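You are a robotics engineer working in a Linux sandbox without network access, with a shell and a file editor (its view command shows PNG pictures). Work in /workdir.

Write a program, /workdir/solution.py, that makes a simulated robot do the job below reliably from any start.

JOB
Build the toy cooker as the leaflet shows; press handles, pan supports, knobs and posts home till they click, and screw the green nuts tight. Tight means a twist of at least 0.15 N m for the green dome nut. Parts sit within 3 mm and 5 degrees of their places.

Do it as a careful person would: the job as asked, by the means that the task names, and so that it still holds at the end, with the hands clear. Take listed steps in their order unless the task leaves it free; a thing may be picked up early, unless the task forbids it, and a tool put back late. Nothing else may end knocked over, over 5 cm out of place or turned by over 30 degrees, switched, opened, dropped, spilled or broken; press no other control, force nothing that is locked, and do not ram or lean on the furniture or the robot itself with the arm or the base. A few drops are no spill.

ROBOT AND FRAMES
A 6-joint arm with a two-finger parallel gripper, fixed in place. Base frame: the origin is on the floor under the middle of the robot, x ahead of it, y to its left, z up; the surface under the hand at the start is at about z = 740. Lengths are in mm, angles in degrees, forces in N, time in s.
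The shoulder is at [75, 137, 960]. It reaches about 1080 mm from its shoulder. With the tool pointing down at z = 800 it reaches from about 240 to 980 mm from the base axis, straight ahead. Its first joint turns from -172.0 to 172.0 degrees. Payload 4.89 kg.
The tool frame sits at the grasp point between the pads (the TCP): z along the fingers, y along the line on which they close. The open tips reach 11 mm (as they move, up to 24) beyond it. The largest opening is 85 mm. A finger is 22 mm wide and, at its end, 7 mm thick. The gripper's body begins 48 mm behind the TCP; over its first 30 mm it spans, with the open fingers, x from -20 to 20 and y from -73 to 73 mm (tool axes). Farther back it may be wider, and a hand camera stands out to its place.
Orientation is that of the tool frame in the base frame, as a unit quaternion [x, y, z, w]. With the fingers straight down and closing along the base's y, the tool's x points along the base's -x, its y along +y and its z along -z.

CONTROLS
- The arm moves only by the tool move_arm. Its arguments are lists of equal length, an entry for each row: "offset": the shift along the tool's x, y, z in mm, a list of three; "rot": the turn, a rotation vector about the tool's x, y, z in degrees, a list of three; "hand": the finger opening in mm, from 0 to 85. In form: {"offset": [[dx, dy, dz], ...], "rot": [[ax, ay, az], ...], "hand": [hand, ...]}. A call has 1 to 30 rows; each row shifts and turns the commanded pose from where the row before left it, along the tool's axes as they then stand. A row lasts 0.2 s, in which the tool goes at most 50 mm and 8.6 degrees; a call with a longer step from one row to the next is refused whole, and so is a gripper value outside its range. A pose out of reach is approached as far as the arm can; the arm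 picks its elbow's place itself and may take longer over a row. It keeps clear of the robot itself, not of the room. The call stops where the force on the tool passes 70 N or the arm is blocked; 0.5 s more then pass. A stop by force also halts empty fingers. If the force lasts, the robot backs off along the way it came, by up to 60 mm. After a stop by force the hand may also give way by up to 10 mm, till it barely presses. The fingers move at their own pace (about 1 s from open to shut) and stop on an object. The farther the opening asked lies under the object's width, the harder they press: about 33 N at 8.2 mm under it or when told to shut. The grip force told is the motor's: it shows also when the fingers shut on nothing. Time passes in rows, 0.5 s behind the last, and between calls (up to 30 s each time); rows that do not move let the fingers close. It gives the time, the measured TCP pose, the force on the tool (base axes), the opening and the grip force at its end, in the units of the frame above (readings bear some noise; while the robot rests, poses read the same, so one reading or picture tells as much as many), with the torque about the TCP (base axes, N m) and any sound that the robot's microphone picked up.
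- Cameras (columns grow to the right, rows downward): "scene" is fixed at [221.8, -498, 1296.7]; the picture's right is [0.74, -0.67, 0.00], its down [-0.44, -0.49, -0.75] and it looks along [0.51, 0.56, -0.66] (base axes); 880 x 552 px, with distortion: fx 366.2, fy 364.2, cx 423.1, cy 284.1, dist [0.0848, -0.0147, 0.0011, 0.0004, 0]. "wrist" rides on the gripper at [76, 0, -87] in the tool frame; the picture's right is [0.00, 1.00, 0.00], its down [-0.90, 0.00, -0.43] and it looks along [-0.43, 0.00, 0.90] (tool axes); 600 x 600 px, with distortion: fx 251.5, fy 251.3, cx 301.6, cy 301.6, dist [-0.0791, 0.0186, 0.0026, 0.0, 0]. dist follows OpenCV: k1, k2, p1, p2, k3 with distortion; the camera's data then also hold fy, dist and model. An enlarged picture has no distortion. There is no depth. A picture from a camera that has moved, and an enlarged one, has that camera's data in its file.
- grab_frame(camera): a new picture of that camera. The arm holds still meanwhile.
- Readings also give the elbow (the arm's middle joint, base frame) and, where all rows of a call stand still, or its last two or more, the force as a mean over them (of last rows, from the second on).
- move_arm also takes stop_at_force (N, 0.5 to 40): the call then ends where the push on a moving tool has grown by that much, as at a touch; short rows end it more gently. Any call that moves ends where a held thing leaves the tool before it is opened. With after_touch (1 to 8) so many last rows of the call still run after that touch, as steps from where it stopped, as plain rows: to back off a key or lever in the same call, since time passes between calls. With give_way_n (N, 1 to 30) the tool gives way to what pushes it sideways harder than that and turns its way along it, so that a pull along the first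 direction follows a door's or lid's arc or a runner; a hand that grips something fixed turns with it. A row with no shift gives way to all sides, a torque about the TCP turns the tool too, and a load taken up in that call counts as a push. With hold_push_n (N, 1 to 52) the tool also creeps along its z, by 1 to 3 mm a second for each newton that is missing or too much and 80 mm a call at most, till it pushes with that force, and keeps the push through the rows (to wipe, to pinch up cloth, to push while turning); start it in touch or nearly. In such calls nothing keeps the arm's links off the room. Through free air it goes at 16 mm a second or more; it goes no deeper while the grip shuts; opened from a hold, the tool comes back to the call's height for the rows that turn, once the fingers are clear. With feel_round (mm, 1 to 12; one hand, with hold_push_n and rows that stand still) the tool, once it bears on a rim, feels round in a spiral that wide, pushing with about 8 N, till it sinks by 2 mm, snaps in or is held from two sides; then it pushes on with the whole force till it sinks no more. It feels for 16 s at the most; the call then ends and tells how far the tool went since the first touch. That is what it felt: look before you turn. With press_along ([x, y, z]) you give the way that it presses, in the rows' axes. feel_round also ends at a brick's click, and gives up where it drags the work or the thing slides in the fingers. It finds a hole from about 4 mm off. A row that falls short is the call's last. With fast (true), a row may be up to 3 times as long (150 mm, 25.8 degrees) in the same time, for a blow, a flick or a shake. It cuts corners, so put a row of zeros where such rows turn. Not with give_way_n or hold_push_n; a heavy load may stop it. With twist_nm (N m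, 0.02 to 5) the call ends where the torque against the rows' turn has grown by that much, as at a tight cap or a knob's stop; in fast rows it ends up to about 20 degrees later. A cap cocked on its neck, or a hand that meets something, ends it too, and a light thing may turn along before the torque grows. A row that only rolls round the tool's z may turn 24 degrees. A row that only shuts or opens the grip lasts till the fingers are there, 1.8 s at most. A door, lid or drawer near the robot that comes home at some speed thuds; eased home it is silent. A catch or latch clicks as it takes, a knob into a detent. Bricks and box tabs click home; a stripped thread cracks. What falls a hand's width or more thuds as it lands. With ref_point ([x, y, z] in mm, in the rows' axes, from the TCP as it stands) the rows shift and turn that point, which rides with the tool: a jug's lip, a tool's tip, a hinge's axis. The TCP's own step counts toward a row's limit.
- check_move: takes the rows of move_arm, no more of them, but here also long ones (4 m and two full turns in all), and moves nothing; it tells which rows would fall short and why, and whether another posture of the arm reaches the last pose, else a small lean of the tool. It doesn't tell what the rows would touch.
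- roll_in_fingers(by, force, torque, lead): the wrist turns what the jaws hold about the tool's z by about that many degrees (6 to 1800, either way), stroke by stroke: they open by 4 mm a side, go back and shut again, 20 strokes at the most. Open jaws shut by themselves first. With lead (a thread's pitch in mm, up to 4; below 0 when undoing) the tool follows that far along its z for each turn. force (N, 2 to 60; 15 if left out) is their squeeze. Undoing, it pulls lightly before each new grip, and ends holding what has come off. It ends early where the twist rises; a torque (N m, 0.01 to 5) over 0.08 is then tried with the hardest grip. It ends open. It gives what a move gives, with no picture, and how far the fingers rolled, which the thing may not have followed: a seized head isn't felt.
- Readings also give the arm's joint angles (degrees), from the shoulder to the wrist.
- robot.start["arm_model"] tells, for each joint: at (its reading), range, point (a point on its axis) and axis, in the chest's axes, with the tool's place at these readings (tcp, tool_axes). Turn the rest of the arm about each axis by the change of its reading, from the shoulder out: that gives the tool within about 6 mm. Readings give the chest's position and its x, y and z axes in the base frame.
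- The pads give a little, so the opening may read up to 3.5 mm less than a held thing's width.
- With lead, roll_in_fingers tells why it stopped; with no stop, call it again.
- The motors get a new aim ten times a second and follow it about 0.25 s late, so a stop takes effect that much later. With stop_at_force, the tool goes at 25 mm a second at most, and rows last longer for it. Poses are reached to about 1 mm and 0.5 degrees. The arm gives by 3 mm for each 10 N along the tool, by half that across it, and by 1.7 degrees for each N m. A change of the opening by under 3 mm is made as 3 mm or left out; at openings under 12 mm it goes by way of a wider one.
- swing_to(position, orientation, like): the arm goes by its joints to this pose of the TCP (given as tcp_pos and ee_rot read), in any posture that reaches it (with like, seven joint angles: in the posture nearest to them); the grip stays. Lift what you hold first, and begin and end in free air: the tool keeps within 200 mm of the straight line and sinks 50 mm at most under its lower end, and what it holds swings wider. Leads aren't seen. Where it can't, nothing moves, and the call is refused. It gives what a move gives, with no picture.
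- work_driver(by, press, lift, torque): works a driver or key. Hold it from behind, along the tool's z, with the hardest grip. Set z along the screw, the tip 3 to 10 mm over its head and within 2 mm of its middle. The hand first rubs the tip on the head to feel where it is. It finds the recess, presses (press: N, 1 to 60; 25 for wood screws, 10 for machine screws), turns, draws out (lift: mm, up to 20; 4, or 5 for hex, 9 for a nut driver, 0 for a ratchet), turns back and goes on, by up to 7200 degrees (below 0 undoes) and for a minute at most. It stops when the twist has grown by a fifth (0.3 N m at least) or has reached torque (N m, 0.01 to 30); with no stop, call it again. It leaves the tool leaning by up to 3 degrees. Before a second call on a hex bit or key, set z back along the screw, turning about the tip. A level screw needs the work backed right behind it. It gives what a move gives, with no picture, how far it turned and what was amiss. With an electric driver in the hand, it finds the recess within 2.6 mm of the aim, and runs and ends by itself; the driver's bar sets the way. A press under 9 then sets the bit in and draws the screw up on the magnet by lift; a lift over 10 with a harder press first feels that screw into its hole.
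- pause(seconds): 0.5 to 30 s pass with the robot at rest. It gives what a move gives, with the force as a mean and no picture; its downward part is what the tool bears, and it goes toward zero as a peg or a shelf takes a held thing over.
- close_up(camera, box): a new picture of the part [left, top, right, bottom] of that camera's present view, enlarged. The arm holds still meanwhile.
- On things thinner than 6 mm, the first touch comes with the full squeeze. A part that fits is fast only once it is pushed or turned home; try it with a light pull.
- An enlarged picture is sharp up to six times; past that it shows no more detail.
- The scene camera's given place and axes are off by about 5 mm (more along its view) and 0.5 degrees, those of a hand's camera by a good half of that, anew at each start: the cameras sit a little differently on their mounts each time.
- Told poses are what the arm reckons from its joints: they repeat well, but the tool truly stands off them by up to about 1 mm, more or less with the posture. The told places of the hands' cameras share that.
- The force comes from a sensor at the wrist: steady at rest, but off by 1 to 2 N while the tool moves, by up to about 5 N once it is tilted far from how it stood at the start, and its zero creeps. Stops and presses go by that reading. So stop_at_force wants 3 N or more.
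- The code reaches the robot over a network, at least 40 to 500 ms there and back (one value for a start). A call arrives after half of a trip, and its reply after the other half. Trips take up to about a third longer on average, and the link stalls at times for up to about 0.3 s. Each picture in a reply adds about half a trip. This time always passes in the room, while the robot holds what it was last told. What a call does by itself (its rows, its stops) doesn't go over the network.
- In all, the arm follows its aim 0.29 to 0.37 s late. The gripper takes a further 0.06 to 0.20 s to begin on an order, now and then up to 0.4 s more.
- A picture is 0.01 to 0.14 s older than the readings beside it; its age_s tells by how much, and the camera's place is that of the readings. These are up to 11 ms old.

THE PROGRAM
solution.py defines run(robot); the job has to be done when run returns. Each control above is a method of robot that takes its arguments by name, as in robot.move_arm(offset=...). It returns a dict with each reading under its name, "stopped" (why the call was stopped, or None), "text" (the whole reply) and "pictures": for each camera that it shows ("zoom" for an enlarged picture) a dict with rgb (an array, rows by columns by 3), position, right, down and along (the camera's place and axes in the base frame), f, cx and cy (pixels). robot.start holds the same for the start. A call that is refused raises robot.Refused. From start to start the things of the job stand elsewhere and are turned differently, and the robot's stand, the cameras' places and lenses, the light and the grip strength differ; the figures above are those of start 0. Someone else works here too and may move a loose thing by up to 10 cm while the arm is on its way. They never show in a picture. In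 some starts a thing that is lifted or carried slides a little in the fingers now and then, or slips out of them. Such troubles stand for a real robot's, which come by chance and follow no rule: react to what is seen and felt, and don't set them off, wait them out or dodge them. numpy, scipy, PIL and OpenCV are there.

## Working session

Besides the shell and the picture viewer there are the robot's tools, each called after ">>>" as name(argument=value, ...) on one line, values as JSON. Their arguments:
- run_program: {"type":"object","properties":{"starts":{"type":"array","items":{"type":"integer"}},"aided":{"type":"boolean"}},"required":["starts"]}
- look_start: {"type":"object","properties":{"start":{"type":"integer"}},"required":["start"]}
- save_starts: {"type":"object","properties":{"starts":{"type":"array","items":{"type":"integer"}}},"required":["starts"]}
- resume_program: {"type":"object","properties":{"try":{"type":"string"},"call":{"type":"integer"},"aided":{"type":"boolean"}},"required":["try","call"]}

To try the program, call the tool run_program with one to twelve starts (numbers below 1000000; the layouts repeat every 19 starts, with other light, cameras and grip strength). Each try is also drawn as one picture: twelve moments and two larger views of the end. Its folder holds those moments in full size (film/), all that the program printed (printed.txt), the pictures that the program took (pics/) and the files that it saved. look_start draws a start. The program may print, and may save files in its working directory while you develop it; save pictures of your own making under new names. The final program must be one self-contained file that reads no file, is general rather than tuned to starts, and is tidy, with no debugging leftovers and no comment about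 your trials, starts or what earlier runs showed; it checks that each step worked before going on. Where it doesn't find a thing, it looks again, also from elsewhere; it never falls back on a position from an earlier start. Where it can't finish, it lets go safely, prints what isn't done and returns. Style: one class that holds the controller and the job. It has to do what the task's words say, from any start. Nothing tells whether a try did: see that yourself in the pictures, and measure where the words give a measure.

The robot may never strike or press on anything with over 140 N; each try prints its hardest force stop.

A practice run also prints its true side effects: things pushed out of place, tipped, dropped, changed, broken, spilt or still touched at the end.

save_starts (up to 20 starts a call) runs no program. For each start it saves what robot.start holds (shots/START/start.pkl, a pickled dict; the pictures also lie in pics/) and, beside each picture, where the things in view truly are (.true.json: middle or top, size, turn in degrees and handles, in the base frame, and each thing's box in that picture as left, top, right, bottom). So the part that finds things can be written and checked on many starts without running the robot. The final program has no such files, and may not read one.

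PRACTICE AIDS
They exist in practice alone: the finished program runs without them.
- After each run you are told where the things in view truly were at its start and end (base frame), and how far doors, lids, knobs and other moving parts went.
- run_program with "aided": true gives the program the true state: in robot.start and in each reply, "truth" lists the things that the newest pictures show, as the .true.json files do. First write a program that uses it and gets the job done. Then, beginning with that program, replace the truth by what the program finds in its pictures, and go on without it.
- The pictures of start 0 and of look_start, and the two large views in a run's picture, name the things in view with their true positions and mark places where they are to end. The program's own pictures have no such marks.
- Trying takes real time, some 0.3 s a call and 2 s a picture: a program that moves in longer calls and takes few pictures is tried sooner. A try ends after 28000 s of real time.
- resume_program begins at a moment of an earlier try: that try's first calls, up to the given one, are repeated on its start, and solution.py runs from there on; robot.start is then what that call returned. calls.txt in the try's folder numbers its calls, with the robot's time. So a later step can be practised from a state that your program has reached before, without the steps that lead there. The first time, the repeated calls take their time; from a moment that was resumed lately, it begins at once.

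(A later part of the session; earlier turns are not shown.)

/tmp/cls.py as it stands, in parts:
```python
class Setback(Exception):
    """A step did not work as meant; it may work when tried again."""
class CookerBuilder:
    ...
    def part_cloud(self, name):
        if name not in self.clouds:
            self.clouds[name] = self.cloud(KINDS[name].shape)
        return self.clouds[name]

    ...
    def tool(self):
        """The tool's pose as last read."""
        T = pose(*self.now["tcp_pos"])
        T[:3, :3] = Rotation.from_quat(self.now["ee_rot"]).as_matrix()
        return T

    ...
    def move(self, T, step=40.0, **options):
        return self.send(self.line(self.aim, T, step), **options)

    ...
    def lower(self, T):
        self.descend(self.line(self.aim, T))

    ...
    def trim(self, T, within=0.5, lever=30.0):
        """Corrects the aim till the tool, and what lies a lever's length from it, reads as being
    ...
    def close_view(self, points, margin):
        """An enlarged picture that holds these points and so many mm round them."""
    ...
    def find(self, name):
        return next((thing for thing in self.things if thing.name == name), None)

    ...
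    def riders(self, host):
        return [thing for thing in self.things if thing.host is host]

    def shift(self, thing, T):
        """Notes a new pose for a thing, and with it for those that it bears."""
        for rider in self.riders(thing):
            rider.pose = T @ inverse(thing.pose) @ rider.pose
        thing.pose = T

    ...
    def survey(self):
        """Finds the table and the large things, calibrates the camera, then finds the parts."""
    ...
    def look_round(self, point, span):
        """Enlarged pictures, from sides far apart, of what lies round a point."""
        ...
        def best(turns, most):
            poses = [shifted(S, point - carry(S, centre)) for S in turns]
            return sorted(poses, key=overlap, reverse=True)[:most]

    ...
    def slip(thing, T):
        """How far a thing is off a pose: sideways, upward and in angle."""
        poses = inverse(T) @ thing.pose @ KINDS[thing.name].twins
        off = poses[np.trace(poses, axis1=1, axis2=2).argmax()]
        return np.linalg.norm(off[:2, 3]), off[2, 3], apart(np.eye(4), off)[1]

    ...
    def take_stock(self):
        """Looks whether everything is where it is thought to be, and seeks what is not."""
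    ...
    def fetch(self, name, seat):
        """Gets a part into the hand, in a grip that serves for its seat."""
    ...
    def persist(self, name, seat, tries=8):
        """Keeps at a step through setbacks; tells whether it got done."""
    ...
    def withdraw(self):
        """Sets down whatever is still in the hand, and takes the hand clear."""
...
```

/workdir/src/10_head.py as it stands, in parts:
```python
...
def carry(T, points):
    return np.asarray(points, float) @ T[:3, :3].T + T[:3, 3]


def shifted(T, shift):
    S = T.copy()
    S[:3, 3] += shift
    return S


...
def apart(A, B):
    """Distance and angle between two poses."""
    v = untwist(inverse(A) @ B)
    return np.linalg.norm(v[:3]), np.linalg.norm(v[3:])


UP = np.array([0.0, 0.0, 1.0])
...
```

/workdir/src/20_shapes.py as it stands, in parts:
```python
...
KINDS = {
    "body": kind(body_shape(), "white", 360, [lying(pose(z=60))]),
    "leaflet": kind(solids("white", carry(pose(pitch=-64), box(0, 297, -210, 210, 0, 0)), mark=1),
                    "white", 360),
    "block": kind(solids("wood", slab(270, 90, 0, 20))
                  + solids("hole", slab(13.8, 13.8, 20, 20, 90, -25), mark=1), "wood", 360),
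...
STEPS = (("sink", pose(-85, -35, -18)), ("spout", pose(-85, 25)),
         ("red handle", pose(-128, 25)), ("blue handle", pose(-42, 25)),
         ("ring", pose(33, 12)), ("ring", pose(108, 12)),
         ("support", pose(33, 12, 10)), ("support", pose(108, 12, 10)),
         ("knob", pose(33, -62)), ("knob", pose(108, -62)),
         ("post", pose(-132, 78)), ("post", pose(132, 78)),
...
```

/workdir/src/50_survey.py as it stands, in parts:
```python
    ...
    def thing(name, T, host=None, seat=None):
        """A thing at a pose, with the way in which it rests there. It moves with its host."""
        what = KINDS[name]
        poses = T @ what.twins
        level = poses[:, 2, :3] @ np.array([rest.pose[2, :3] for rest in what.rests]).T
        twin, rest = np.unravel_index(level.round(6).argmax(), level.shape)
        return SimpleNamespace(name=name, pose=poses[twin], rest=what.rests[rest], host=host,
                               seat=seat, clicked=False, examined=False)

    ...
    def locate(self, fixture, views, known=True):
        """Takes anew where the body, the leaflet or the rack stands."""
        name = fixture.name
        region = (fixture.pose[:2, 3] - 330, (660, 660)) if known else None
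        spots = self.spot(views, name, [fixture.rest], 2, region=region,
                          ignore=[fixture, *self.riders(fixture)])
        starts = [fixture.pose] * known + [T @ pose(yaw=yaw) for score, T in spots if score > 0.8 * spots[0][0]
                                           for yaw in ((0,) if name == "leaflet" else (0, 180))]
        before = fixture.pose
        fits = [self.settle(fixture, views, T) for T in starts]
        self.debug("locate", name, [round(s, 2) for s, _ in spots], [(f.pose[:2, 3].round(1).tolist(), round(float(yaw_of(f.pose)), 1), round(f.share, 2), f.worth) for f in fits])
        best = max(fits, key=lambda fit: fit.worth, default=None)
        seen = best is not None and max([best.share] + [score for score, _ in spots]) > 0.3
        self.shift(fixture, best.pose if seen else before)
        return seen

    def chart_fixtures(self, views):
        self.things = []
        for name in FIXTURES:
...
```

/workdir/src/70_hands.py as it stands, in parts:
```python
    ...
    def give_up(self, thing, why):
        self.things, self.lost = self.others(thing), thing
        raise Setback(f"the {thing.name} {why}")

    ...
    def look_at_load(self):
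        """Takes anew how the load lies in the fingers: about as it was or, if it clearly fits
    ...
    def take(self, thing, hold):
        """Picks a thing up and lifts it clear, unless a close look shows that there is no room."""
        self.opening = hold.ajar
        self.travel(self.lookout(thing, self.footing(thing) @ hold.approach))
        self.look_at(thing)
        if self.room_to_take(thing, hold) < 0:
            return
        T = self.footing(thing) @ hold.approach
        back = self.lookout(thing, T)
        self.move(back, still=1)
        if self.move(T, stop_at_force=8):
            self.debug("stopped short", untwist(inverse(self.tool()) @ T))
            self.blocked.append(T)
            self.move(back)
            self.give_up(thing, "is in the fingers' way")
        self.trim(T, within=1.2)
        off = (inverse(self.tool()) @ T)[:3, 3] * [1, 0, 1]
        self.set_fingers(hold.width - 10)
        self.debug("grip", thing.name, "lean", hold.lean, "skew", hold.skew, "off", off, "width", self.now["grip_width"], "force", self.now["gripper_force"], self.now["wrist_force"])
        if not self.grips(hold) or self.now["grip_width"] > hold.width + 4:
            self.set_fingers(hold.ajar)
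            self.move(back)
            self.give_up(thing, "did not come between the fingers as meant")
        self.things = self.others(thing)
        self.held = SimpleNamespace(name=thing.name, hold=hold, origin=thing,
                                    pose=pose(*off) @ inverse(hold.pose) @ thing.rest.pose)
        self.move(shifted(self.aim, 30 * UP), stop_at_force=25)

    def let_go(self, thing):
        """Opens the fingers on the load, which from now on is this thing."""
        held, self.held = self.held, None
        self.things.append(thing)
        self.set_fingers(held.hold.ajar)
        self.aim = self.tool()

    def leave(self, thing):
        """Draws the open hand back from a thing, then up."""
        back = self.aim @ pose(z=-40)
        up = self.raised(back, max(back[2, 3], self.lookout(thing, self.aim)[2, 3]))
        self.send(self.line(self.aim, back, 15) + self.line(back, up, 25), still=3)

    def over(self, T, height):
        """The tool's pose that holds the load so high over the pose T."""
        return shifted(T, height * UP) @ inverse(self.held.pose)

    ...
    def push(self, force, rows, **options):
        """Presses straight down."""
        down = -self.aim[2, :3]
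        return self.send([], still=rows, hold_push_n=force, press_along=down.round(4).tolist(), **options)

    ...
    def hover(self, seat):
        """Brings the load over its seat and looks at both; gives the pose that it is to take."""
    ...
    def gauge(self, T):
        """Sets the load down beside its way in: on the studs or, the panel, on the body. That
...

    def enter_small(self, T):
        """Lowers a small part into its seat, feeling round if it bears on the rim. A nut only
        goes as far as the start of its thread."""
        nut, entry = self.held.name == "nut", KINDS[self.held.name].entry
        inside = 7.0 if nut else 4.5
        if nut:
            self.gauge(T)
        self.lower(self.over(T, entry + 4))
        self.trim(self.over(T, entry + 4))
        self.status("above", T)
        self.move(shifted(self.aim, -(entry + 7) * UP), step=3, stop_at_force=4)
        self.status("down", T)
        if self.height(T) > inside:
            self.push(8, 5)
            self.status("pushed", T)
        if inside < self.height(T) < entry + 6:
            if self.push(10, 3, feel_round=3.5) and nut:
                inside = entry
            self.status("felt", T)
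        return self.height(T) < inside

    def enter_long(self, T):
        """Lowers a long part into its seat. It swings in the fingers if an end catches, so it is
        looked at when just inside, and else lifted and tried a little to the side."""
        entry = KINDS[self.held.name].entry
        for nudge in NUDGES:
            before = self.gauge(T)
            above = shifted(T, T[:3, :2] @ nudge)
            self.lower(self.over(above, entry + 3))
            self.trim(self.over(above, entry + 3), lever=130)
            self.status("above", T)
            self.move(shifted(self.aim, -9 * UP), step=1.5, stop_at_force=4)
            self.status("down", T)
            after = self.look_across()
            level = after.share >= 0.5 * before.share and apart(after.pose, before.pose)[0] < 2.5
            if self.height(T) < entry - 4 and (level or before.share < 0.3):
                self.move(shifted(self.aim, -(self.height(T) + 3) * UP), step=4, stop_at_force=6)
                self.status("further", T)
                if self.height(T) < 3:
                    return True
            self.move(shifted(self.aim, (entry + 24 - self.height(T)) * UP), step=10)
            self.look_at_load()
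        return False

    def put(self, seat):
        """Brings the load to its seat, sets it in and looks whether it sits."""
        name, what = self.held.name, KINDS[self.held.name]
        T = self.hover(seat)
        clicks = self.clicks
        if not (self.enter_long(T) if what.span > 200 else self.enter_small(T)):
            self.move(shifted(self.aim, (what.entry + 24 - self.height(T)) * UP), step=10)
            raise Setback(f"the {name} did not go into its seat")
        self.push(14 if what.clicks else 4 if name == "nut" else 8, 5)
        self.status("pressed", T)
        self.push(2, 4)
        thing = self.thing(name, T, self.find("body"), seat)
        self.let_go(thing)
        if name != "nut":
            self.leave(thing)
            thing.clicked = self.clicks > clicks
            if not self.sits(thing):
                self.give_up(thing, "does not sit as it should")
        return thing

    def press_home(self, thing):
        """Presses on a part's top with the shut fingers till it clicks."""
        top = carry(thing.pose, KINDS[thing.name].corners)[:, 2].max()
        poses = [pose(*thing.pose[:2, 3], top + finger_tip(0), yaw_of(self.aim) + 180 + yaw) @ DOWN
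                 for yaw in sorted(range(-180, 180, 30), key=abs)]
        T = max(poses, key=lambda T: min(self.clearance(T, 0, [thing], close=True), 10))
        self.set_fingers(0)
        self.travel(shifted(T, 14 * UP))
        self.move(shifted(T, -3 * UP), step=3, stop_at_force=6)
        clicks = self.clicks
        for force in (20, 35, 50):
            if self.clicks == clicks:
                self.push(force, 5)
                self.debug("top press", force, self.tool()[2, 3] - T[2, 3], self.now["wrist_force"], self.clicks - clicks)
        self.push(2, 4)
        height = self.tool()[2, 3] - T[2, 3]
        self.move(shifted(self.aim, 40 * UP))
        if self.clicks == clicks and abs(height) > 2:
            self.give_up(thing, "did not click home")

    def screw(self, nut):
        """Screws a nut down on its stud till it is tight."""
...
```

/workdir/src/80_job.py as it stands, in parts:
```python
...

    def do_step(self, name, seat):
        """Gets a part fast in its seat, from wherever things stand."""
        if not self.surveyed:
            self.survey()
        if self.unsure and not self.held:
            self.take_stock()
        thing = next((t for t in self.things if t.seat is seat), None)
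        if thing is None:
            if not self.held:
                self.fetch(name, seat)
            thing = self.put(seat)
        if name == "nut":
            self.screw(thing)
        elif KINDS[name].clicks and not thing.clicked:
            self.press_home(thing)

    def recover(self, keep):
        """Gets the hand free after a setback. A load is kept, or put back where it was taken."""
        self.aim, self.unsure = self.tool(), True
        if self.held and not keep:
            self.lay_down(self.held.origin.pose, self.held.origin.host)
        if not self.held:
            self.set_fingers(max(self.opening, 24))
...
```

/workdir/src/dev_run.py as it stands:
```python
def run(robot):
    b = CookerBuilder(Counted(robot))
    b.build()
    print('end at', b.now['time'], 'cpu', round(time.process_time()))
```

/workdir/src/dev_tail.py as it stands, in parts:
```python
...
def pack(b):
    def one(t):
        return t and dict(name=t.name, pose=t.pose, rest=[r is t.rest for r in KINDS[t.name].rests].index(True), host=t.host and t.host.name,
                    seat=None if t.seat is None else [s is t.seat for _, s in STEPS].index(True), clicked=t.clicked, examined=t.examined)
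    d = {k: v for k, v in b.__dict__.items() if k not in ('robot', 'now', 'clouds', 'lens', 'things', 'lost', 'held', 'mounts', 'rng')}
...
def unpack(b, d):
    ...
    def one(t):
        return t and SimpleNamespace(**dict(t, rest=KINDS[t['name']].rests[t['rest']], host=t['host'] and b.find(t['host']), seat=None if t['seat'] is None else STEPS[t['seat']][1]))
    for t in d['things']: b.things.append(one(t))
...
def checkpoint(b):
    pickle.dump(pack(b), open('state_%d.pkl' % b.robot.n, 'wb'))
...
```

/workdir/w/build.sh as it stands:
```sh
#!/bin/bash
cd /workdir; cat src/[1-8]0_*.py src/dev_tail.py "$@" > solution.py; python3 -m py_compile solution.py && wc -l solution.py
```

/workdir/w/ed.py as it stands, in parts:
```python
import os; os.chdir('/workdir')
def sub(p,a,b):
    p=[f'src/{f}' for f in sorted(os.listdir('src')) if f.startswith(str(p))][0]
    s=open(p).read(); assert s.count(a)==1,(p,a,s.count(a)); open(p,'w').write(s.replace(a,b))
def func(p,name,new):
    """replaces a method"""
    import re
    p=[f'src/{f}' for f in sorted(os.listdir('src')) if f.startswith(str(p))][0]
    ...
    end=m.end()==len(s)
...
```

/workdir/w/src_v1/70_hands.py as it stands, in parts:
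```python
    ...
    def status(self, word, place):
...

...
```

```bash
cd /workdir && python3 - <<'EOF'
exec(open('/workdir/w/ed.py').read())
sub(50,'''seat=seat, clicked=False, examined=False)''','''seat=seat, done=False, examined=False)''')
sub(50,'''        """Takes anew where the body, the leaflet or the rack stands."""''',
'''        """Takes anew where the body, the leaflet or the rack stands. If the body has moved, the
        parts that merely rest in it want another look."""''')
sub(50,'''        self.shift(fixture, best.pose if seen else before)
''','''        self.shift(fixture, best.pose if seen else before)
        for rider in self.riders(fixture):
            if rider.name in ("sink", "spout") and apart(before, fixture.pose)[0] > 3:
                rider.done = False
''')
func(70,'sits','''
    def sits(self, thing, all_round=False):
        """Whether pictures, from here or from all round, show a part in its seat."""
        what = KINDS[thing.name]
        views = (self.look_round(carry(thing.pose, what.middle), what.span) if all_round
                 else [self.close_view(carry(thing.pose, self.part_cloud(thing.name)), 10)])
        fit = self.fit(views, thing.name, thing.pose, [0.7, 0.7, 2, 2, 2, 2], (3, 1.5, 0.8), [thing])
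        aside, height, angle = self.slip(thing, fit.pose)
        self.debug("sits", thing.name, np.array([aside, height, angle]), "share %.2f" % fit.share, fit.worth, fit.points)
        self.record("built", views, thing.name, thing.pose, fit.pose)
        seen = fit.worth > -0.25 * fit.points if thing.name == "panel" else fit.share > 0.3
        return seen and aside < 2.5 and height < (2.5 if thing.name == "nut" else 4) and angle < 4
''')
sub(70,'''        self.move(shifted(self.aim, 30 * UP), stop_at_force=25)

''','''        self.lift(30)

    def lift(self, height):
        """Lifts the load off what bears it. If it holds fast there, it is let go."""
        self.move(shifted(self.aim, 3 * UP), still=0)
        if self.move(shifted(self.aim, (height - 3) * UP), step=3, stop_at_force=10):
            self.push(2, 4)
            thing = self.thing(self.held.name, self.tool() @ self.held.pose)
            self.let_go(thing)
            self.leave(thing)
            self.give_up(thing, "is stuck")

''')
func(70,'enter_small','''
    def enter_small(self, T):
        """Lowers a small part into its seat, feeling round if it bears on the rim. A nut only
        goes as far as the start of its thread."""
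        nut, entry = self.held.name == "nut", KINDS[self.held.name].entry
        inside, clicks = 7.0 if nut else 4.5, self.clicks

        def home():
            return self.height(T) < inside or self.clicks > clicks

        if nut:
            self.gauge(T)
        self.lower(self.over(T, entry + 4))
        self.trim(self.over(T, entry + 4))
        self.status("above", T)
        self.move(shifted(self.aim, -(entry + 7) * UP), step=3, stop_at_force=4)
        self.status("down", T)
        if not home():
            self.push(8, 5)
            self.status("pushed", T)
        if not home() and self.height(T) < entry + 6:
            if self.push(10, 3, feel_round=3.5) and nut:
                inside = entry
            self.status("felt", T)
        return home()
''')
sub(70,'''            self.move(shifted(self.aim, (entry + 24 - self.height(T)) * UP), step=10)
            self.look_at_load()''','''            self.lift(entry + 24 - self.height(T))
            self.look_at_load()''')
func(70,'put','''
    def put(self, seat):
        """Brings the load to its seat, sets it in and looks whether it sits."""
        name, what = self.held.name, KINDS[self.held.name]
        T = self.hover(seat)
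        clicks = self.clicks
        if not (self.enter_long(T) if what.span > 200 else self.enter_small(T)):
            self.lift(what.entry + 24 - self.height(T))
            raise Setback(f"the {name} did not go into its seat")
        if what.clicks or self.height(T) > 1.5:
            self.push(14 if what.clicks else 4 if name == "nut" else 8, 5)
        self.status("pressed", T)
        self.push(2, 4)
        thing = self.thing(name, T, self.find("body"), seat)
        self.let_go(thing)
        if name != "nut":
            self.leave(thing)
            thing.done = self.clicks > clicks or not what.clicks
            if not self.sits(thing, all_round=name == "panel"):
                self.give_up(thing, "does not sit as it should")
        return thing
''')
func(80,'do_step','''
    def do_step(self, name, seat):
        """Gets a part fast in its seat, from wherever things stand."""
        if not self.surveyed:
            self.survey()
        if self.unsure and not self.held:
            self.take_stock()
        thing = next((t for t in self.things if t.seat is seat), None)
        if thing is None:
            if not self.held:
                self.fetch(name, seat)
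            thing = self.put(seat)
        if thing.done:
            return
        if name == "nut":
            self.screw(thing)
        elif KINDS[name].clicks:
            self.press_home(thing)
        elif not (thing.examined or self.sits(thing, all_round=True)):
            self.give_up(thing, "has left its seat")
        thing.done, thing.examined = True, False
''')
func(80,'build','''
    def open_steps(self):
        return [(name, seat) for name, seat in STEPS if not any(t.seat is seat and t.done for t in self.things)]

    def build(self):
        """Does the leaflet's steps in their order, and again any that come undone."""
        for _ in range(2 * len(STEPS)):
            self.debug("=====", len(STEPS) - len(self.open_steps()), *[name for name, _ in self.open_steps()[:1]])
            if not (self.open_steps() and self.persist(*self.open_steps()[0])):
                break
            self.checkpoint()
        self.withdraw()
        if self.open_steps():
            print("Not done:", ", ".join(name for name, _ in self.open_steps()))
''')
s=open('src/dev_tail.py').read()
s=s.replace("clicked=t.clicked","done=t.done").replace("return t and SimpleNamespace(**dict(t, rest=","return t and SimpleNamespace(**dict(t, done=t.get('done', t['seat'] is not None), rest=")
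open('src/dev_tail.py','w').write(s)
EOF
grep -n clicked src/*.py; cat src/dev_drop.py; w/build.sh src/dev_run.py
```

```text
# practice runner: lets each part go once during a carry
import random
_send = CookerBuilder.send
def send(self, path, still=2, **options):
    path = list(path)
    if self.held and getattr(self, 'drop', None) and len(path) > 6 and still == 3:
        self.drop = None
        k = self.rng.randint(2, len(path) - 1)
        if k > 4: _send(self, path[:k - 3], still=0); path = path[k - 3:]; k = 3
        batch = path[:k] + path[k - 1:k] * 2
        rows = np.array([untwist(inverse(a) @ b) for a, b in zip([self.aim] + batch, batch)])
        self.robot.move_arm(offset=rows[:, :3].tolist(), rot=rows[:, 3:].tolist(), hand=[min(85., self.held.hold.width + 12.)] * len(rows))
        self.aim = batch[-1]
        self.debug("DROPPED", self.held.name, (self.aim @ self.held.pose)[:3, 3])
        _send(self, [], still=6)
        held = self.held; self.held = None; self.set_fingers(85)
        self.lost = self.thing(held.name, self.aim @ held.pose); raise Setback("dropped")
    return _send(self, path, still, **options)
CookerBuilder.send = send
def run(robot):
    b = CookerBuilder(Counted(robot))
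    b.rng = random.Random(int(np.asarray(robot.start["pictures"]["wrist"]["rgb"], float).sum()))
    failed = []
    for step, (name, seat) in enumerate(STEPS):
        b.debug("=====", step, name)
        b.drop = b.rng.random() < DROP.get(name, 0.6)
        if not b.persist(name, seat, tries=4):
            print("NOT DONE", step, name); b.debug("NOT DONE"); failed.append(name)
            if b.held: b.withdraw()
            if name in ("post", "panel", "rail"): break
        b.checkpoint()
    b.withdraw()
    print('end at', b.now['time'], 'cpu', round(time.process_time()))
DROP = {"panel": 0, "post": 0.4, "rail": 0.8, "sink": 0.8, "spout": 0.8}
1866 solution.py
```

```bash
cd /workdir && python3 - <<'EOF'
exec(open('/workdir/w/ed.py').read())
sub(70,'if self.clicks == clicks and abs(height) > 2:','if self.clicks == clicks and not -4 < height < 2:')
EOF
grep -h "SETBACK" runs/01[4-689]_*/log.txt runs/020_*/log.txt | sed -E 's/^\[[0-9 ]*\] //' | sort | uniq -c | sort -rn; ls -d runs/01[4-689]_* runs/020_* | wc -l; grep -l "slipped out" runs/*/log.txt | tr '\n' ' '; w/build.sh src/dev_drop.py
```

```text
     16 SETBACK the panel met nothing beside its seat
      9 SETBACK something is in the way
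      8 SETBACK the nut is not in sight
      8 SETBACK the arm was stopped
      8 SETBACK no way to take the spout to its seat
      4 SETBACK the spout did not go into its seat
      4 SETBACK the ring slipped out of the fingers
      4 SETBACK the panel does not sit as it should
      3 SETBACK the post did not go into its seat
      2 SETBACK the support slipped out of the fingers
      2 SETBACK the support did not come between the fingers as meant
      2 SETBACK the spout is not where it was
      2 SETBACK the red handle is not where it was
      2 SETBACK the panel is not where it was
      2 SETBACK the nut is not screwed home
      2 SETBACK the blue handle is not where it was
      1 SETBACK the support is in the fingers' way
      1 SETBACK the spout slipped out of the fingers
      1 SETBACK the sink is not where it was
      1 SETBACK the ring is not where it was
      1 SETBACK the ring did not come between the fingers as meant
      1 SETBACK the red handle did not come between the fingers as meant
      1 SETBACK the rail slipped out of the fingers
      1 SETBACK the rail did not come between the fingers as meant
      1 SETBACK the post slipped out of the fingers
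      1 SETBACK the panel did not go into its seat
      1 SETBACK the nut did not go into its seat
      1 SETBACK the nut did not come between the fingers as meant
      1 SETBACK the knob slipped out of the fingers
      1 SETBACK the knob did not come between the fingers as meant
      1 SETBACK no room for the fingers at the spout
      1 SETBACK no room for the fingers at the nut
      1 SETBACK no room for the fingers at the blue handle
44
runs/017_start10/log.txt runs/017_start3/log.txt runs/017_start5/log.txt runs/017_start6/log.txt runs/017_start7/log.txt runs/017_start9/log.txt runs/018_start24/log.txt runs/018_start25/log.txt runs/018_start26/log.txt runs/018_start29/log.txt runs/019_start51/log.txt runs/020_start62/log.txt runs/020_start63/log.txt runs/020_start71/log.txt 1896 solution.py
```

>>> run_program(starts=[76,77,78,80,84,87,90,92])

```text
start 76: the program ran to its end; ended at 1555 s after 589 calls; force stops 0; side effects: none; picture: runs/021_start76/film.png
truly, at the start (base frame, mm): toy cooker body middle [676.0, -76.0, 779.0], turned -170.0 degrees; toy sink middle [742.0, 265.0, 756.0], turned -180.0 degrees; toy spout middle [518.0, -406.0, 748.0], turned -18.0 degrees; toy hob ring middle [527.0, 236.0, 745.0], turned -129.0 degrees; toy hob ring middle [874.0, 402.0, 745.0], turned 128.0 degrees; tiled back panel middle [604.0, -284.0, 788.0], turned -8.0 degrees; blue top rail middle [713.0, 104.0, 745.0], turned 8.0 degrees; red tap handle middle [583.0, -537.0, 749.0], turned 152.0 degrees; blue tap handle middle [704.0, 177.0, 749.0], turned 171.0 degrees; toy pan support middle [674.0, -479.0, 746.0], turned -21.0 degrees; toy cooker knob middle [826.0, 325.0, 749.0], turned 18.0 degrees; grooved post middle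 [597.0, -334.0, 807.0], turned -98.0 degrees; green dome nut middle [608.0, -425.0, 752.0], turned -90.0 degrees; toy pan support middle [771.0, -544.0, 746.0], turned -129.0 degrees; toy cooker knob middle [528.0, 320.0, 749.0], turned -115.0 degrees; grooved post middle [508.0, -321.0, 807.0], turned -98.0 degrees
truly, at the end (base frame, mm): toy cooker body middle [676.0, -77.0, 779.0], turned -170.0 degrees; toy sink middle [754.0, -28.0, 798.0], turned -170.0 degrees; toy spout middle [761.0, -71.0, 822.0], turned -170.0 degrees; toy hob ring middle [571.0, -108.0, 805.0], turned -179.0 degrees; toy hob ring middle [645.0, -94.0, 805.0], turned 31.0 degrees; tiled back panel middle [689.0, -153.0, 844.0], turned 10.0 degrees; blue top rail middle [690.0, -153.0, 895.0], turned 10.0 degrees; red tap handle middle [806.0, -79.0, 809.0], turned 180.0 degrees; blue tap handle middle [721.0, -94.0, 809.0], turned -139.0 degrees; toy pan support middle [645.0, -94.0, 817.0], turned 10.0 degrees; toy cooker knob middle [632.0, -21.0, 809.0], turned -32.0 degrees; grooved post middle [819.0, -130.0, 846.0], turned 10.0 degrees; green dome nut middle [819.0, -130.0, 913.0], turned -137.0 degrees; toy pan support middle [571.0, -107.0, 817.0], turned -80.0 degrees; toy cooker knob middle [559.0, -34.0, 809.0], turned -168.0 degrees; grooved post middle [559.0, -177.0, 846.0], turned 10.0 degrees
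Setback at the ring: the ring slipped out of the fingers
Setback at the ring: the ring slipped out of the fingers
Setback at the knob: the knob slipped out of the fingers
Setback at the post: the post did not go into its seat
Setback at the post: the post did not go into its seat
end at 1554.9 cpu 82

start 77: the program ran to its end; ended at 1728 s after 609 calls; force stops 0; side effects: none; picture: runs/021_start77/film.png
truly, at the start (base frame, mm): toy cooker body middle [660.0, 30.0, 779.0], turned 61.0 degrees; toy sink middle [743.0, 262.0, 756.0], turned -175.0 degrees; toy spout middle [767.0, -523.0, 748.0], turned 130.0 degrees; toy hob ring middle [876.0, 168.0, 745.0], turned 151.0 degrees; toy hob ring middle [701.0, 362.0, 745.0], turned 87.0 degrees; tiled back panel middle [748.0, -199.0, 788.0], turned -4.0 degrees; blue top rail middle [812.0, 503.0, 745.0], turned -10.0 degrees; red tap handle middle [553.0, -448.0, 749.0], turned 136.0 degrees; blue tap handle middle [860.0, 405.0, 749.0], turned 99.0 degrees; toy pan support middle [925.0, -340.0, 746.0], turned 49.0 degrees; toy cooker knob middle [933.0, 287.0, 749.0], turned -51.0 degrees; grooved post middle [745.0, -249.0, 807.0], turned -94.0 degrees; green dome nut middle [804.0, -452.0, 752.0], turned -175.0 degrees; toy pan support middle [665.0, -348.0, 746.0], turned 156.0 degrees; toy cooker knob middle [549.0, 374.0, 749.0], turned 73.0 degrees; grooved post middle [655.0, -242.0, 807.0], turned -94.0 degrees
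truly, at the end (base frame, mm): toy cooker body middle [659.0, 31.0, 779.0], turned 60.0 degrees; toy sink middle [649.0, -60.0, 798.0], turned -120.0 degrees; toy spout middle [609.0, -39.0, 822.0], turned 61.0 degrees; toy hob ring middle [703.0, 130.0, 805.0], turned -179.0 degrees; toy hob ring middle [665.0, 65.0, 805.0], turned 73.0 degrees; tiled back panel middle [591.0, 68.0, 844.0], turned 60.0 degrees; blue top rail middle [592.0, 69.0, 895.0], turned 60.0 degrees; red tap handle middle [575.0, -68.0, 809.0], turned -150.0 degrees; blue tap handle middle [617.0, 6.0, 809.0], turned 2.0 degrees; toy pan support middle [665.0, 65.0, 817.0], turned 61.0 degrees; toy cooker knob middle [767.0, 94.0, 809.0], turned -73.0 degrees; grooved post middle [526.0, -46.0, 846.0], turned 60.0 degrees; green dome nut middle [526.0, -46.0, 913.0], turned -171.0 degrees; toy pan support middle [702.0, 130.0, 817.0], turned 151.0 degrees; toy cooker knob middle [730.0, 29.0, 809.0], turned 29.0 degrees; grooved post middle [657.0, 184.0, 846.0], turned 60.0 degrees
Setback at the sink: the sink did not come between the fingers as meant
end at 1727.8 cpu 72

start 78: the program ran to its end; ended at 1225 s after 443 calls; force stops 0; side effects: none; picture: runs/021_start78/film.png
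truly, at the start (base frame, mm): toy cooker body middle [592.0, 21.0, 779.0], turned -90.0 degrees; toy sink middle [605.0, 429.0, 756.0], turned 60.0 degrees; toy spout middle [529.0, -426.0, 748.0], turned 118.0 degrees; toy hob ring middle [423.0, -25.0, 745.0], turned -149.0 degrees; toy hob ring middle [660.0, 540.0, 745.0], turned 134.0 degrees; tiled back panel middle [565.0, -210.0, 788.0], turned 0.0 degrees; blue top rail middle [552.0, 231.0, 745.0], turned -8.0 degrees; red tap handle middle [656.0, -390.0, 749.0], turned -125.0 degrees; blue tap handle middle [639.0, 315.0, 749.0], turned 92.0 degrees; toy pan support middle [764.0, -289.0, 746.0], turned 115.0 degrees; toy cooker knob middle [427.0, 62.0, 749.0], turned 32.0 degrees; grooved post middle [565.0, -260.0, 807.0], turned -90.0 degrees; green dome nut middle [765.0, -456.0, 752.0], turned -161.0 degrees; toy pan support middle [397.0, -127.0, 746.0], turned -111.0 degrees; toy cooker knob middle [505.0, 336.0, 749.0], turned 168.0 degrees; grooved post middle [475.0, -260.0, 807.0], turned -90.0 degrees
truly, at the end (base frame, mm): toy cooker body middle [592.0, 21.0, 779.0], turned -90.0 degrees; toy sink middle [556.0, 106.0, 798.0], turned -90.0 degrees; toy spout middle [601.0, 106.0, 822.0], turned -90.0 degrees; toy hob ring middle [604.0, -87.0, 805.0], turned -179.0 degrees; toy hob ring middle [604.0, -12.0, 805.0], turned 90.0 degrees; tiled back panel middle [669.0, 22.0, 844.0], turned -90.0 degrees; blue top rail middle [669.0, 20.0, 895.0], turned -90.0 degrees; red tap handle middle [616.0, 149.0, 809.0], turned -32.0 degrees; blue tap handle middle [617.0, 63.0, 809.0], turned 31.0 degrees; toy pan support middle [604.0, -87.0, 817.0], turned 90.0 degrees; toy cooker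 knob middle [530.0, -12.0, 809.0], turned 32.0 degrees; grooved post middle [669.0, 153.0, 846.0], turned 90.0 degrees; green dome nut middle [669.0, 153.0, 913.0], turned -128.0 degrees; toy pan support middle [604.0, -12.0, 817.0], turned -90.0 degrees; toy cooker knob middle [530.0, -87.0, 809.0], turned 107.0 degrees; grooved post middle [670.0, -111.0, 846.0], turned -90.0 degrees
end at 1225.3 cpu 54

start 80: the program ran to its end; ended at 1412 s after 515 calls; force stops 1, the hardest at 70 N; side effects: none; picture: runs/021_start80/film.png
truly, at the start (base frame, mm): toy cooker body middle [707.0, 15.0, 779.0], turned -90.0 degrees; toy sink middle [755.0, 356.0, 756.0], turned 57.0 degrees; toy spout middle [872.0, -26.0, 748.0], turned -44.0 degrees; toy hob ring middle [660.0, 342.0, 745.0], turned -95.0 degrees; toy hob ring middle [916.0, 298.0, 745.0], turned -43.0 degrees; tiled back panel middle [742.0, -244.0, 788.0], turned -13.0 degrees; blue top rail middle [737.0, 205.0, 745.0], turned 1.0 degrees; red tap handle middle [524.0, -370.0, 749.0], turned -148.0 degrees; blue tap handle middle [754.0, 488.0, 749.0], turned -165.0 degrees; toy pan support middle [539.0, -276.0, 746.0], turned 174.0 degrees; toy cooker knob middle [558.0, 2.0, 749.0], turned 165.0 degrees; grooved post middle [731.0, -293.0, 807.0], turned -103.0 degrees; green dome nut middle [860.0, -105.0, 752.0], turned -116.0 degrees; toy pan support middle [622.0, -424.0, 746.0], turned 19.0 degrees; toy cooker knob middle [584.0, 371.0, 749.0], turned -129.0 degrees; grooved post middle [643.0, -273.0, 807.0], turned -103.0 degrees
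truly, at the end (base frame, mm): toy cooker body middle [706.0, 15.0, 779.0], turned -90.0 degrees; toy sink middle [672.0, 101.0, 798.0], turned -90.0 degrees; toy spout middle [717.0, 99.0, 822.0], turned -88.0 degrees; toy hob ring middle [718.0, -93.0, 805.0], turned -157.0 degrees; toy hob ring middle [718.0, -19.0, 805.0], turned -73.0 degrees; tiled back panel middle [784.0, 15.0, 844.0], turned -90.0 degrees; blue top rail middle [784.0, 14.0, 895.0], turned -91.0 degrees; red tap handle middle [732.0, 143.0, 809.0], turned -60.0 degrees; blue tap handle middle [732.0, 57.0, 809.0], turned 119.0 degrees; toy pan support middle [717.0, -93.0, 817.0], turned 179.0 degrees; toy cooker knob middle [643.0, -93.0, 809.0], turned 150.0 degrees; grooved post middle [785.0, 146.0, 846.0], turned 89.0 degrees; green dome nut middle [785.0, 146.0, 913.0], turned -27.0 degrees; toy pan support middle [718.0, -18.0, 817.0], turned 0.0 degrees; toy cooker knob middle [644.0, -18.0, 809.0], turned -179.0 degrees; grooved post middle [783.0, -118.0, 846.0], turned -91.0 degrees
end at 1412.4 cpu 61

start 84: the program ran to its end; ended at 1479 s after 522 calls; force stops 0; side effects: none; picture: runs/021_start84/film.png
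truly, at the start (base frame, mm): toy cooker body middle [774.0, -155.0, 779.0], turned -8.0 degrees; toy sink middle [886.0, 412.0, 756.0], turned -88.0 degrees; toy spout middle [930.0, -457.0, 748.0], turned -13.0 degrees; toy hob ring middle [865.0, 231.0, 745.0], turned 45.0 degrees; toy hob ring middle [672.0, 405.0, 745.0], turned 96.0 degrees; tiled back panel middle [776.0, -314.0, 788.0], turned 1.0 degrees; blue top rail middle [725.0, 112.0, 745.0], turned -8.0 degrees; red tap handle middle [591.0, -376.0, 749.0], turned 110.0 degrees; blue tap handle middle [1049.0, 295.0, 749.0], turned -105.0 degrees; toy pan support middle [673.0, -614.0, 746.0], turned -174.0 degrees; toy cooker knob middle [666.0, 12.0, 749.0], turned -153.0 degrees; grooved post middle [777.0, -364.0, 807.0], turned -89.0 degrees; green dome nut middle [910.0, -577.0, 752.0], turned -82.0 degrees; toy pan support middle [778.0, -523.0, 746.0], turned -3.0 degrees; toy cooker knob middle [701.0, 233.0, 749.0], turned -8.0 degrees; grooved post middle [687.0, -365.0, 807.0], turned -89.0 degrees
truly, at the end (base frame, mm): toy cooker body middle [774.0, -154.0, 779.0], turned -8.0 degrees; toy sink middle [685.0, -177.0, 798.0], turned 172.0 degrees; toy spout middle [692.0, -133.0, 822.0], turned -8.0 degrees; toy hob ring middle [882.0, -157.0, 805.0], turned 21.0 degrees; toy hob ring middle [808.0, -147.0, 805.0], turned 41.0 degrees; tiled back panel middle [785.0, -77.0, 844.0], turned -8.0 degrees; blue top rail middle [784.0, -77.0, 895.0], turned -8.0 degrees; red tap handle middle [651.0, -112.0, 809.0], turned 84.0 degrees; blue tap handle middle [736.0, -124.0, 809.0], turned -84.0 degrees; toy pan support middle [883.0, -158.0, 817.0], turned 172.0 degrees; toy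 cooker knob middle [798.0, -221.0, 809.0], turned -130.0 degrees; grooved post middle [654.0, -59.0, 846.0], turned -8.0 degrees; green dome nut middle [654.0, -59.0, 913.0], turned -83.0 degrees; toy pan support middle [808.0, -147.0, 817.0], turned -98.0 degrees; toy cooker knob middle [872.0, -231.0, 809.0], turned -70.0 degrees; grooved post middle [916.0, -96.0, 846.0], turned -8.0 degrees
Setback at the support: the support is not where it was
end at 1478.5 cpu 68

start 87: the program ran to its end; ended at 1438 s after 587 calls; force stops 0; side effects: none; picture: runs/021_start87/film.png
truly, at the start (base frame, mm): toy cooker body middle [715.0, -18.0, 779.0], turned -89.0 degrees; toy sink middle [709.0, 511.0, 756.0], turned -48.0 degrees; toy spout middle [685.0, -517.0, 748.0], turned 51.0 degrees; toy hob ring middle [556.0, 11.0, 745.0], turned -62.0 degrees; toy hob ring middle [682.0, 366.0, 745.0], turned -10.0 degrees; tiled back panel middle [663.0, -221.0, 788.0], turned -7.0 degrees; blue top rail middle [779.0, 216.0, 745.0], turned 10.0 degrees; red tap handle middle [766.0, -349.0, 749.0], turned -151.0 degrees; blue tap handle middle [554.0, 381.0, 749.0], turned -154.0 degrees; toy pan support middle [884.0, -138.0, 746.0], turned -1.0 degrees; toy cooker knob middle [791.0, 301.0, 749.0], turned 176.0 degrees; grooved post middle [657.0, -271.0, 807.0], turned -97.0 degrees; green dome nut middle [968.0, -324.0, 752.0], turned -84.0 degrees; toy pan support middle [884.0, -244.0, 746.0], turned -96.0 degrees; toy cooker knob middle [799.0, 406.0, 749.0], turned -40.0 degrees; grooved post middle [568.0, -259.0, 807.0], turned -97.0 degrees
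truly, at the end (base frame, mm): toy cooker body middle [715.0, -18.0, 779.0], turned -89.0 degrees; toy sink middle [679.0, 67.0, 798.0], turned -90.0 degrees; toy spout middle [723.0, 67.0, 822.0], turned -89.0 degrees; toy hob ring middle [727.0, -51.0, 805.0], turned -60.0 degrees; toy hob ring middle [727.0, -126.0, 805.0], turned -68.0 degrees; tiled back panel middle [793.0, -18.0, 844.0], turned -89.0 degrees; blue top rail middle [792.0, -16.0, 895.0], turned -89.0 degrees; red tap handle middle [739.0, 110.0, 809.0], turned -180.0 degrees; blue tap handle middle [739.0, 24.0, 809.0], turned 90.0 degrees; toy pan support middle [727.0, -51.0, 817.0], turned -89.0 degrees; toy cooker knob middle [654.0, -126.0, 809.0], turned 134.0 degrees; grooved post middle [792.0, 115.0, 846.0], turned -89.0 degrees; green dome nut middle [792.0, 115.0, 913.0], turned -69.0 degrees; toy pan support middle [728.0, -126.0, 817.0], turned -90.0 degrees; toy cooker knob middle [653.0, -51.0, 809.0], turned -63.0 degrees; grooved post middle [794.0, -149.0, 846.0], turned -90.0 degrees
Setback at the blue handle: the blue handle slipped out of the fingers
end at 1438.0 cpu 72

start 90: the program ran to its end; ended at 1286 s after 463 calls; force stops 0; side effects: none; picture: runs/021_start90/film.png
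truly, at the start (base frame, mm): toy cooker body middle [730.0, 60.0, 779.0], turned -87.0 degrees; toy sink middle [754.0, 354.0, 756.0], turned -4.0 degrees; toy spout middle [946.0, -306.0, 748.0], turned 78.0 degrees; toy hob ring middle [576.0, 540.0, 745.0], turned 173.0 degrees; toy hob ring middle [595.0, 345.0, 745.0], turned 35.0 degrees; tiled back panel middle [687.0, -147.0, 788.0], turned -5.0 degrees; blue top rail middle [688.0, 270.0, 745.0], turned 1.0 degrees; red tap handle middle [627.0, -267.0, 749.0], turned 44.0 degrees; blue tap handle middle [850.0, 378.0, 749.0], turned -169.0 degrees; toy pan support middle [699.0, -393.0, 746.0], turned -100.0 degrees; toy cooker knob middle [496.0, 249.0, 749.0], turned -109.0 degrees; grooved post middle [682.0, -197.0, 807.0], turned -95.0 degrees; green dome nut middle [708.0, -295.0, 752.0], turned -19.0 degrees; toy pan support middle [479.0, -176.0, 746.0], turned -156.0 degrees; toy cooker knob middle [496.0, 347.0, 749.0], turned -91.0 degrees; grooved post middle [592.0, -189.0, 807.0], turned -95.0 degrees
truly, at the end (base frame, mm): toy cooker body middle [730.0, 60.0, 779.0], turned -87.0 degrees; toy sink middle [690.0, 142.0, 798.0], turned -87.0 degrees; toy spout middle [736.0, 145.0, 822.0], turned -87.0 degrees; toy hob ring middle [747.0, -48.0, 805.0], turned 87.0 degrees; toy hob ring middle [743.0, 27.0, 805.0], turned -37.0 degrees; tiled back panel middle [808.0, 64.0, 844.0], turned -87.0 degrees; blue top rail middle [808.0, 63.0, 895.0], turned -87.0 degrees; red tap handle middle [749.0, 189.0, 809.0], turned 122.0 degrees; blue tap handle middle [753.0, 103.0, 809.0], turned 128.0 degrees; toy pan support middle [744.0, 27.0, 817.0], turned -87.0 degrees; toy cooker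 knob middle [670.0, 23.0, 809.0], turned -134.0 degrees; grooved post middle [801.0, 195.0, 846.0], turned 92.0 degrees; green dome nut middle [815.0, -68.0, 913.0], turned -23.0 degrees; toy pan support middle [748.0, -48.0, 817.0], turned -177.0 degrees; toy cooker knob middle [674.0, -51.0, 809.0], turned -134.0 degrees; grooved post middle [815.0, -68.0, 846.0], turned -87.0 degrees
end at 1286.1 cpu 58

start 92: the program ran to its end; ended at 1642 s after 621 calls; force stops 1, the hardest at 70 N; side effects: none; picture: runs/021_start92/film.png
truly, at the start (base frame, mm): toy cooker body middle [753.0, 16.0, 779.0], turned 12.0 degrees; toy sink middle [887.0, 337.0, 756.0], turned -113.0 degrees; toy spout middle [1058.0, -238.0, 748.0], turned -117.0 degrees; toy hob ring middle [621.0, 446.0, 745.0], turned -161.0 degrees; toy hob ring middle [716.0, 294.0, 745.0], turned 6.0 degrees; tiled back panel middle [813.0, -184.0, 788.0], turned -5.0 degrees; blue top rail middle [712.0, 209.0, 745.0], turned -173.0 degrees; red tap handle middle [887.0, -335.0, 749.0], turned 37.0 degrees; blue tap handle middle [940.0, 427.0, 749.0], turned 37.0 degrees; toy pan support middle [815.0, -352.0, 746.0], turned 93.0 degrees; toy cooker knob middle [571.0, 348.0, 749.0], turned -80.0 degrees; grooved post middle [809.0, -234.0, 807.0], turned -95.0 degrees; green dome nut middle [847.0, -541.0, 752.0], turned -119.0 degrees; toy pan support middle [689.0, -362.0, 746.0], turned 176.0 degrees; toy cooker knob middle [625.0, 324.0, 749.0], turned 129.0 degrees; grooved post middle [720.0, -227.0, 807.0], turned -95.0 degrees
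truly, at the end (base frame, mm): toy cooker body middle [750.0, 16.0, 779.0], turned 12.0 degrees; toy sink middle [674.0, -35.0, 798.0], turned -168.0 degrees; toy spout middle [763.0, -471.0, 748.0], turned -119.0 degrees; toy hob ring middle [779.0, 34.0, 805.0], turned 165.0 degrees; toy hob ring middle [853.0, 49.0, 805.0], turned -12.0 degrees; tiled back panel middle [733.0, 92.0, 844.0], turned 12.0 degrees; blue top rail middle [733.0, 92.0, 895.0], turned -168.0 degrees; red tap handle middle [620.0, 14.0, 809.0], turned -3.0 degrees; blue tap handle middle [704.0, 32.0, 809.0], turned -61.0 degrees; toy pan support middle [853.0, 50.0, 817.0], turned 102.0 degrees; toy cooker knob middle [868.0, -22.0, 809.0], turned -129.0 degrees; grooved post middle [605.0, 66.0, 846.0], turned 12.0 degrees; green dome nut middle [605.0, 66.0, 913.0], turned -85.0 degrees; toy pan support middle [780.0, 35.0, 817.0], turned -168.0 degrees; toy cooker knob middle [795.0, -38.0, 809.0], turned 100.0 degrees; grooved post middle [863.0, 120.0, 846.0], turned 12.0 degrees
Setback at the spout: the spout did not go into its seat
Setback at the spout: the spout did not go into its seat
Setback at the spout: the spout did not go into its seat
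Setback at the spout: the spout did not go into its seat
NOT DONE 1 spout
Setback at the rail: the rail slipped out of the fingers
end at 1641.5 cpu 81
```

```bash
cd /workdir; grep -c DROPPED runs/021_*/log.txt; sed -n '/===== 1 spout/,/===== 2 /p' runs/021_start92/log.txt | grep -v -E "shows|locate" | sed -E 's/ +/ /g' | cut -c1-170
```

```text
runs/021_start76/log.txt:1
runs/021_start77/log.txt:0
runs/021_start78/log.txt:0
runs/021_start80/log.txt:0
runs/021_start84/log.txt:0
runs/021_start87/log.txt:0
runs/021_start90/log.txt:0
runs/021_start92/log.txt:0
[45 101] ===== 1 spout
[49 118] look spout [ 1.15 0.83 -0. 0. 0. -7.28] share 0.54 44 260
[53 127] grip spout lean 28 skew 12 off [ 0.09 -0. -0.42] width 18.8 force 30.3 [1.5, -0.2, 2.9]
[58 136] load spout [-0.1 -0.4 -1.1 0.6 -1.2 0.5] 0.19 -19 187
[58 136] load spout [ 1.1 -0.4 -1.6 0.6 -2.6 0.4] 0.49 12 186
[58 136] load spout [ 1.2 -0.3 -0.6 0.8 -4.2 0.6] 0.53 22 188
[58 136] load spout [ 1.6 0. 4. 1.1 -11.6 1.4] 0.61 88 190
[60 142] laid -1.580501219849566 stopped in row 10: the force on the tool changed by as much as was asked; the commanded pose now lies on the row's line, as far along as 
[64 148] look spout [ 1.45 0.32 -0. 0. -0. -0.39] share 0.67 96 256
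[68 157] grip spout lean 45 skew 0.0 off [0.36 0. 0.07] width 18.8 force 33.2 [2.7, -0.8, -0.6]
[73 168] load spout [-0. -0.2 -0.8 -0.7 0.3 0.1] 0.87 154 170
[73 168] load spout [-0.1 -0.2 -0.8 -0.7 0.4 0.1] 0.84 151 169
[73 168] load spout [ 3.5 -0.2 -1.8 -1. -0.2 1. ] 0.59 102 170
[73 168] load spout [-2.7 -0. -1. -0.5 12.5 1. ] 0.67 74 168
[74 168] body [0.06 0.43 0.06 0. 0. 0.04] share 0.98
[82 182] above off [-0.52 0.07 18.92 0.1 -0.09 -0.24] F [2.0, 0.8, -1.8] M [-0.13, -0.11, 0.0] w 18.8 clicks 0 
[83 183] down off [-0.61 -0.01 15.6 0.06 -0.35 -0.24] F [2.0, 0.4, -1.1] M [-0.09, -0.16, 0.04] w 18.8 clicks 0 stopped in row 4: the force on
[84 185] pushed off [-0.5 -0.29 15.54 -0.2 -0.46 0.29] F [0.2, 1.5, 7.8] M [0.01, -0.3, 0.08] w 18.8 clicks 0 
[85 202] felt off [-4.97 0.55 11.18 -0.08 -0.26 1.47] F [0.3, 4.1, 5.3] M [0.06, -0.28, 0.13] w 18.8 clicks 0 
[87 206] SETBACK the spout did not go into its seat
[89 208] load spout [-0.1 -0.1 -0.6 -0.6 0.2 -0.2] 0.44 -1 171
[89 208] load spout [-0.1 -1.1 -3.9 -3.3 -0.3 0.3] 0.57 38 178
[89 208] load spout [ 3.5 -0.1 -3.5 -0.9 1.5 -1.1] 0.58 94 174
[89 208] load spout [ -2.4 -1.2 -0.7 -2.6 -13. 0.9] 0.54 28 176
[90 208] body [-0.25 -0.08 -0.28 0. 0. 0.02] share 0.98
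[92 213] above off [ 0.15 0.06 19.2 0.12 -0.05 -0.03] F [2.0, 0.8, -2.0] M [-0.14, -0.16, 0.0] w 18.8 clicks 0 
[93 214] down off [ 0.13 0.47 16.4 0.12 -0.05 -0.03] F [2.2, 0.6, -0.7] M [-0.12, -0.24, 0.01] w 18.8 clicks 0 stopped in row 4: the force on
[94 216] pushed off [ 0.56 0.29 16.3 0.01 -0.39 0.08] F [-0.5, 0.5, 7.3] M [-0.04, -0.29, 0.07] w 18.8 clicks 0 
[95 233] felt off [ 0.43 0.31 14.33 -0.04 -0.51 -1.46] F [0.6, 0.6, 7.2] M [-0.1, -0.26, -0.01] w 18.8 clicks 0 
[97 237] SETBACK the spout did not go into its seat
[100 244] load spout [-0. -0.1 -0.2 -1.3 0.5 -0.3] 0.33 20 166
[100 244] load spout [-1. -0.2 4.6 -0.7 1.2 -1. ] 0.68 69 167
[100 244] load spout [-0. -0.3 6.7 0.1 -3.8 -1.4] 0.63 51 171
[100 244] load spout [-0.7 0.4 3.1 -1.4 8.6 -1.5] 0.34 19 159
[102 250] laid -0.14756579899471944 stopped in row 10: the force on the tool changed by as much as was asked; the commanded pose now lies on the row's line, as far along 
[121 297] look spout [ 1.1 -0.58 -0. -0. -0. -0.32] share 0.63 99 253
[125 306] grip spout lean 45 skew 0.0 off [ 0.2 -0. 0.47] width 18.8 force 39.3 [2.7, -1.3, -0.4]
[130 317] load spout [-0.1 -0.2 -0.7 0.2 0.2 0.5] 0.84 155 175
[130 317] load spout [-0.2 -0.2 -0.7 0.2 0.3 0.6] 0.83 151 175
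[130 317] load spout [-4.4 -0.4 0.8 -0.2 0.2 -0. ] 0.63 67 195
[130 317] load spout [ -1.6 -0.1 1.3 0.6 -10.4 -0.5] 0.75 96 170
[131 317] body [0.14 0.44 0.18 0. 0. 0.01] share 0.98
[132 321] above off [-0.25 -0.38 18.33 -0.04 0.04 -0.13] F [1.8, 0.8, -1.9] M [-0.14, -0.14, 0.01] w 18.8 clicks 0 
[133 322] down off [-0.06 -0.42 15.63 -0.04 0.04 -0.13] F [2.2, 1.3, -1.4] M [-0.17, -0.16, -0.05] w 18.8 clicks 0 stopped in row 4: the force on
[134 324] pushed off [-0.28 -0.28 15.46 -0.05 -0.69 -0.08] F [2.0, 0.9, 8.1] M [-0.09, -0.37, -0.03] w 18.8 clicks 0 
[135 341] felt off [-4.33 0.38 9.35 -0.24 0.63 -0.89] F [-0.4, 0.8, 4.5] M [-0.09, -0.19, -0.05] w 18.8 clicks 0 
[137 345] SETBACK the spout did not go into its seat
[139 347] load spout [-0.1 -0.1 -2.5 -0.6 -0.7 -0.4] 0.83 130 166
[139 347] load spout [-0.3 -0.1 -2.5 -0.6 -0.9 -0.4] 0.81 122 168
[139 347] load spout [ 3.5 -0.1 -2.4 -1.1 1. -0.5] 0.48 80 170
[139 347] load spout [-2.6 0.1 -3. -0.7 13.2 -0.5] 0.59 50 162
[140 347] body [ 0.29 -0.11 -0.16 0. 0. -0. ] share 0.98
[141 351] above off [-0.06 -0.41 18.79 -0.06 -0.1 0.11] F [1.7, 0.4, -1.9] M [-0.11, -0.15, 0.04] w 18.8 clicks 0 
[142 352] down off [ 0.01 -0.32 15.73 -0.07 -0.2 0.11] F [2.1, 0.8, -0.8] M [-0.14, -0.12, 0.0] w 18.8 clicks 0 stopped in row 4: the force on
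[143 354] pushed off [-0.15 -0.24 15.69 -0.25 -0.69 0.07] F [0.0, -0.1, 8.4] M [-0.14, -0.34, -0.05] w 18.8 clicks 0 
[144 371] felt off [-0.41 -0.33 13.15 0.45 -0.33 0.61] F [-2.3, 4.2, 6.2] M [-0.01, -0.27, 0.07] w 18.8 clicks 0 
[146 375] SETBACK the spout did not go into its seat
[149 382] load spout [-0.9 0.1 2.4 0.2 -2.8 -0.4] 0.59 41 177
[149 382] load spout [-1.5 0. 1.9 -0.2 -1.2 -0. ] 0.62 63 175
[149 382] load spout [ 0. 0.1 3.7 0. -6.4 -0.6] 0.48 36 174
[149 382] load spout [ 0.8 0. 1.7 0. -13.3 -0.5] 0.54 30 170
[151 387] laid -1.638116810888505 stopped in row 10: the force on the tool changed by as much as was asked; the commanded pose now lies on the row's line, as far along as
[155 395] NOT DONE
[155 395] ===== 2 red handle
```

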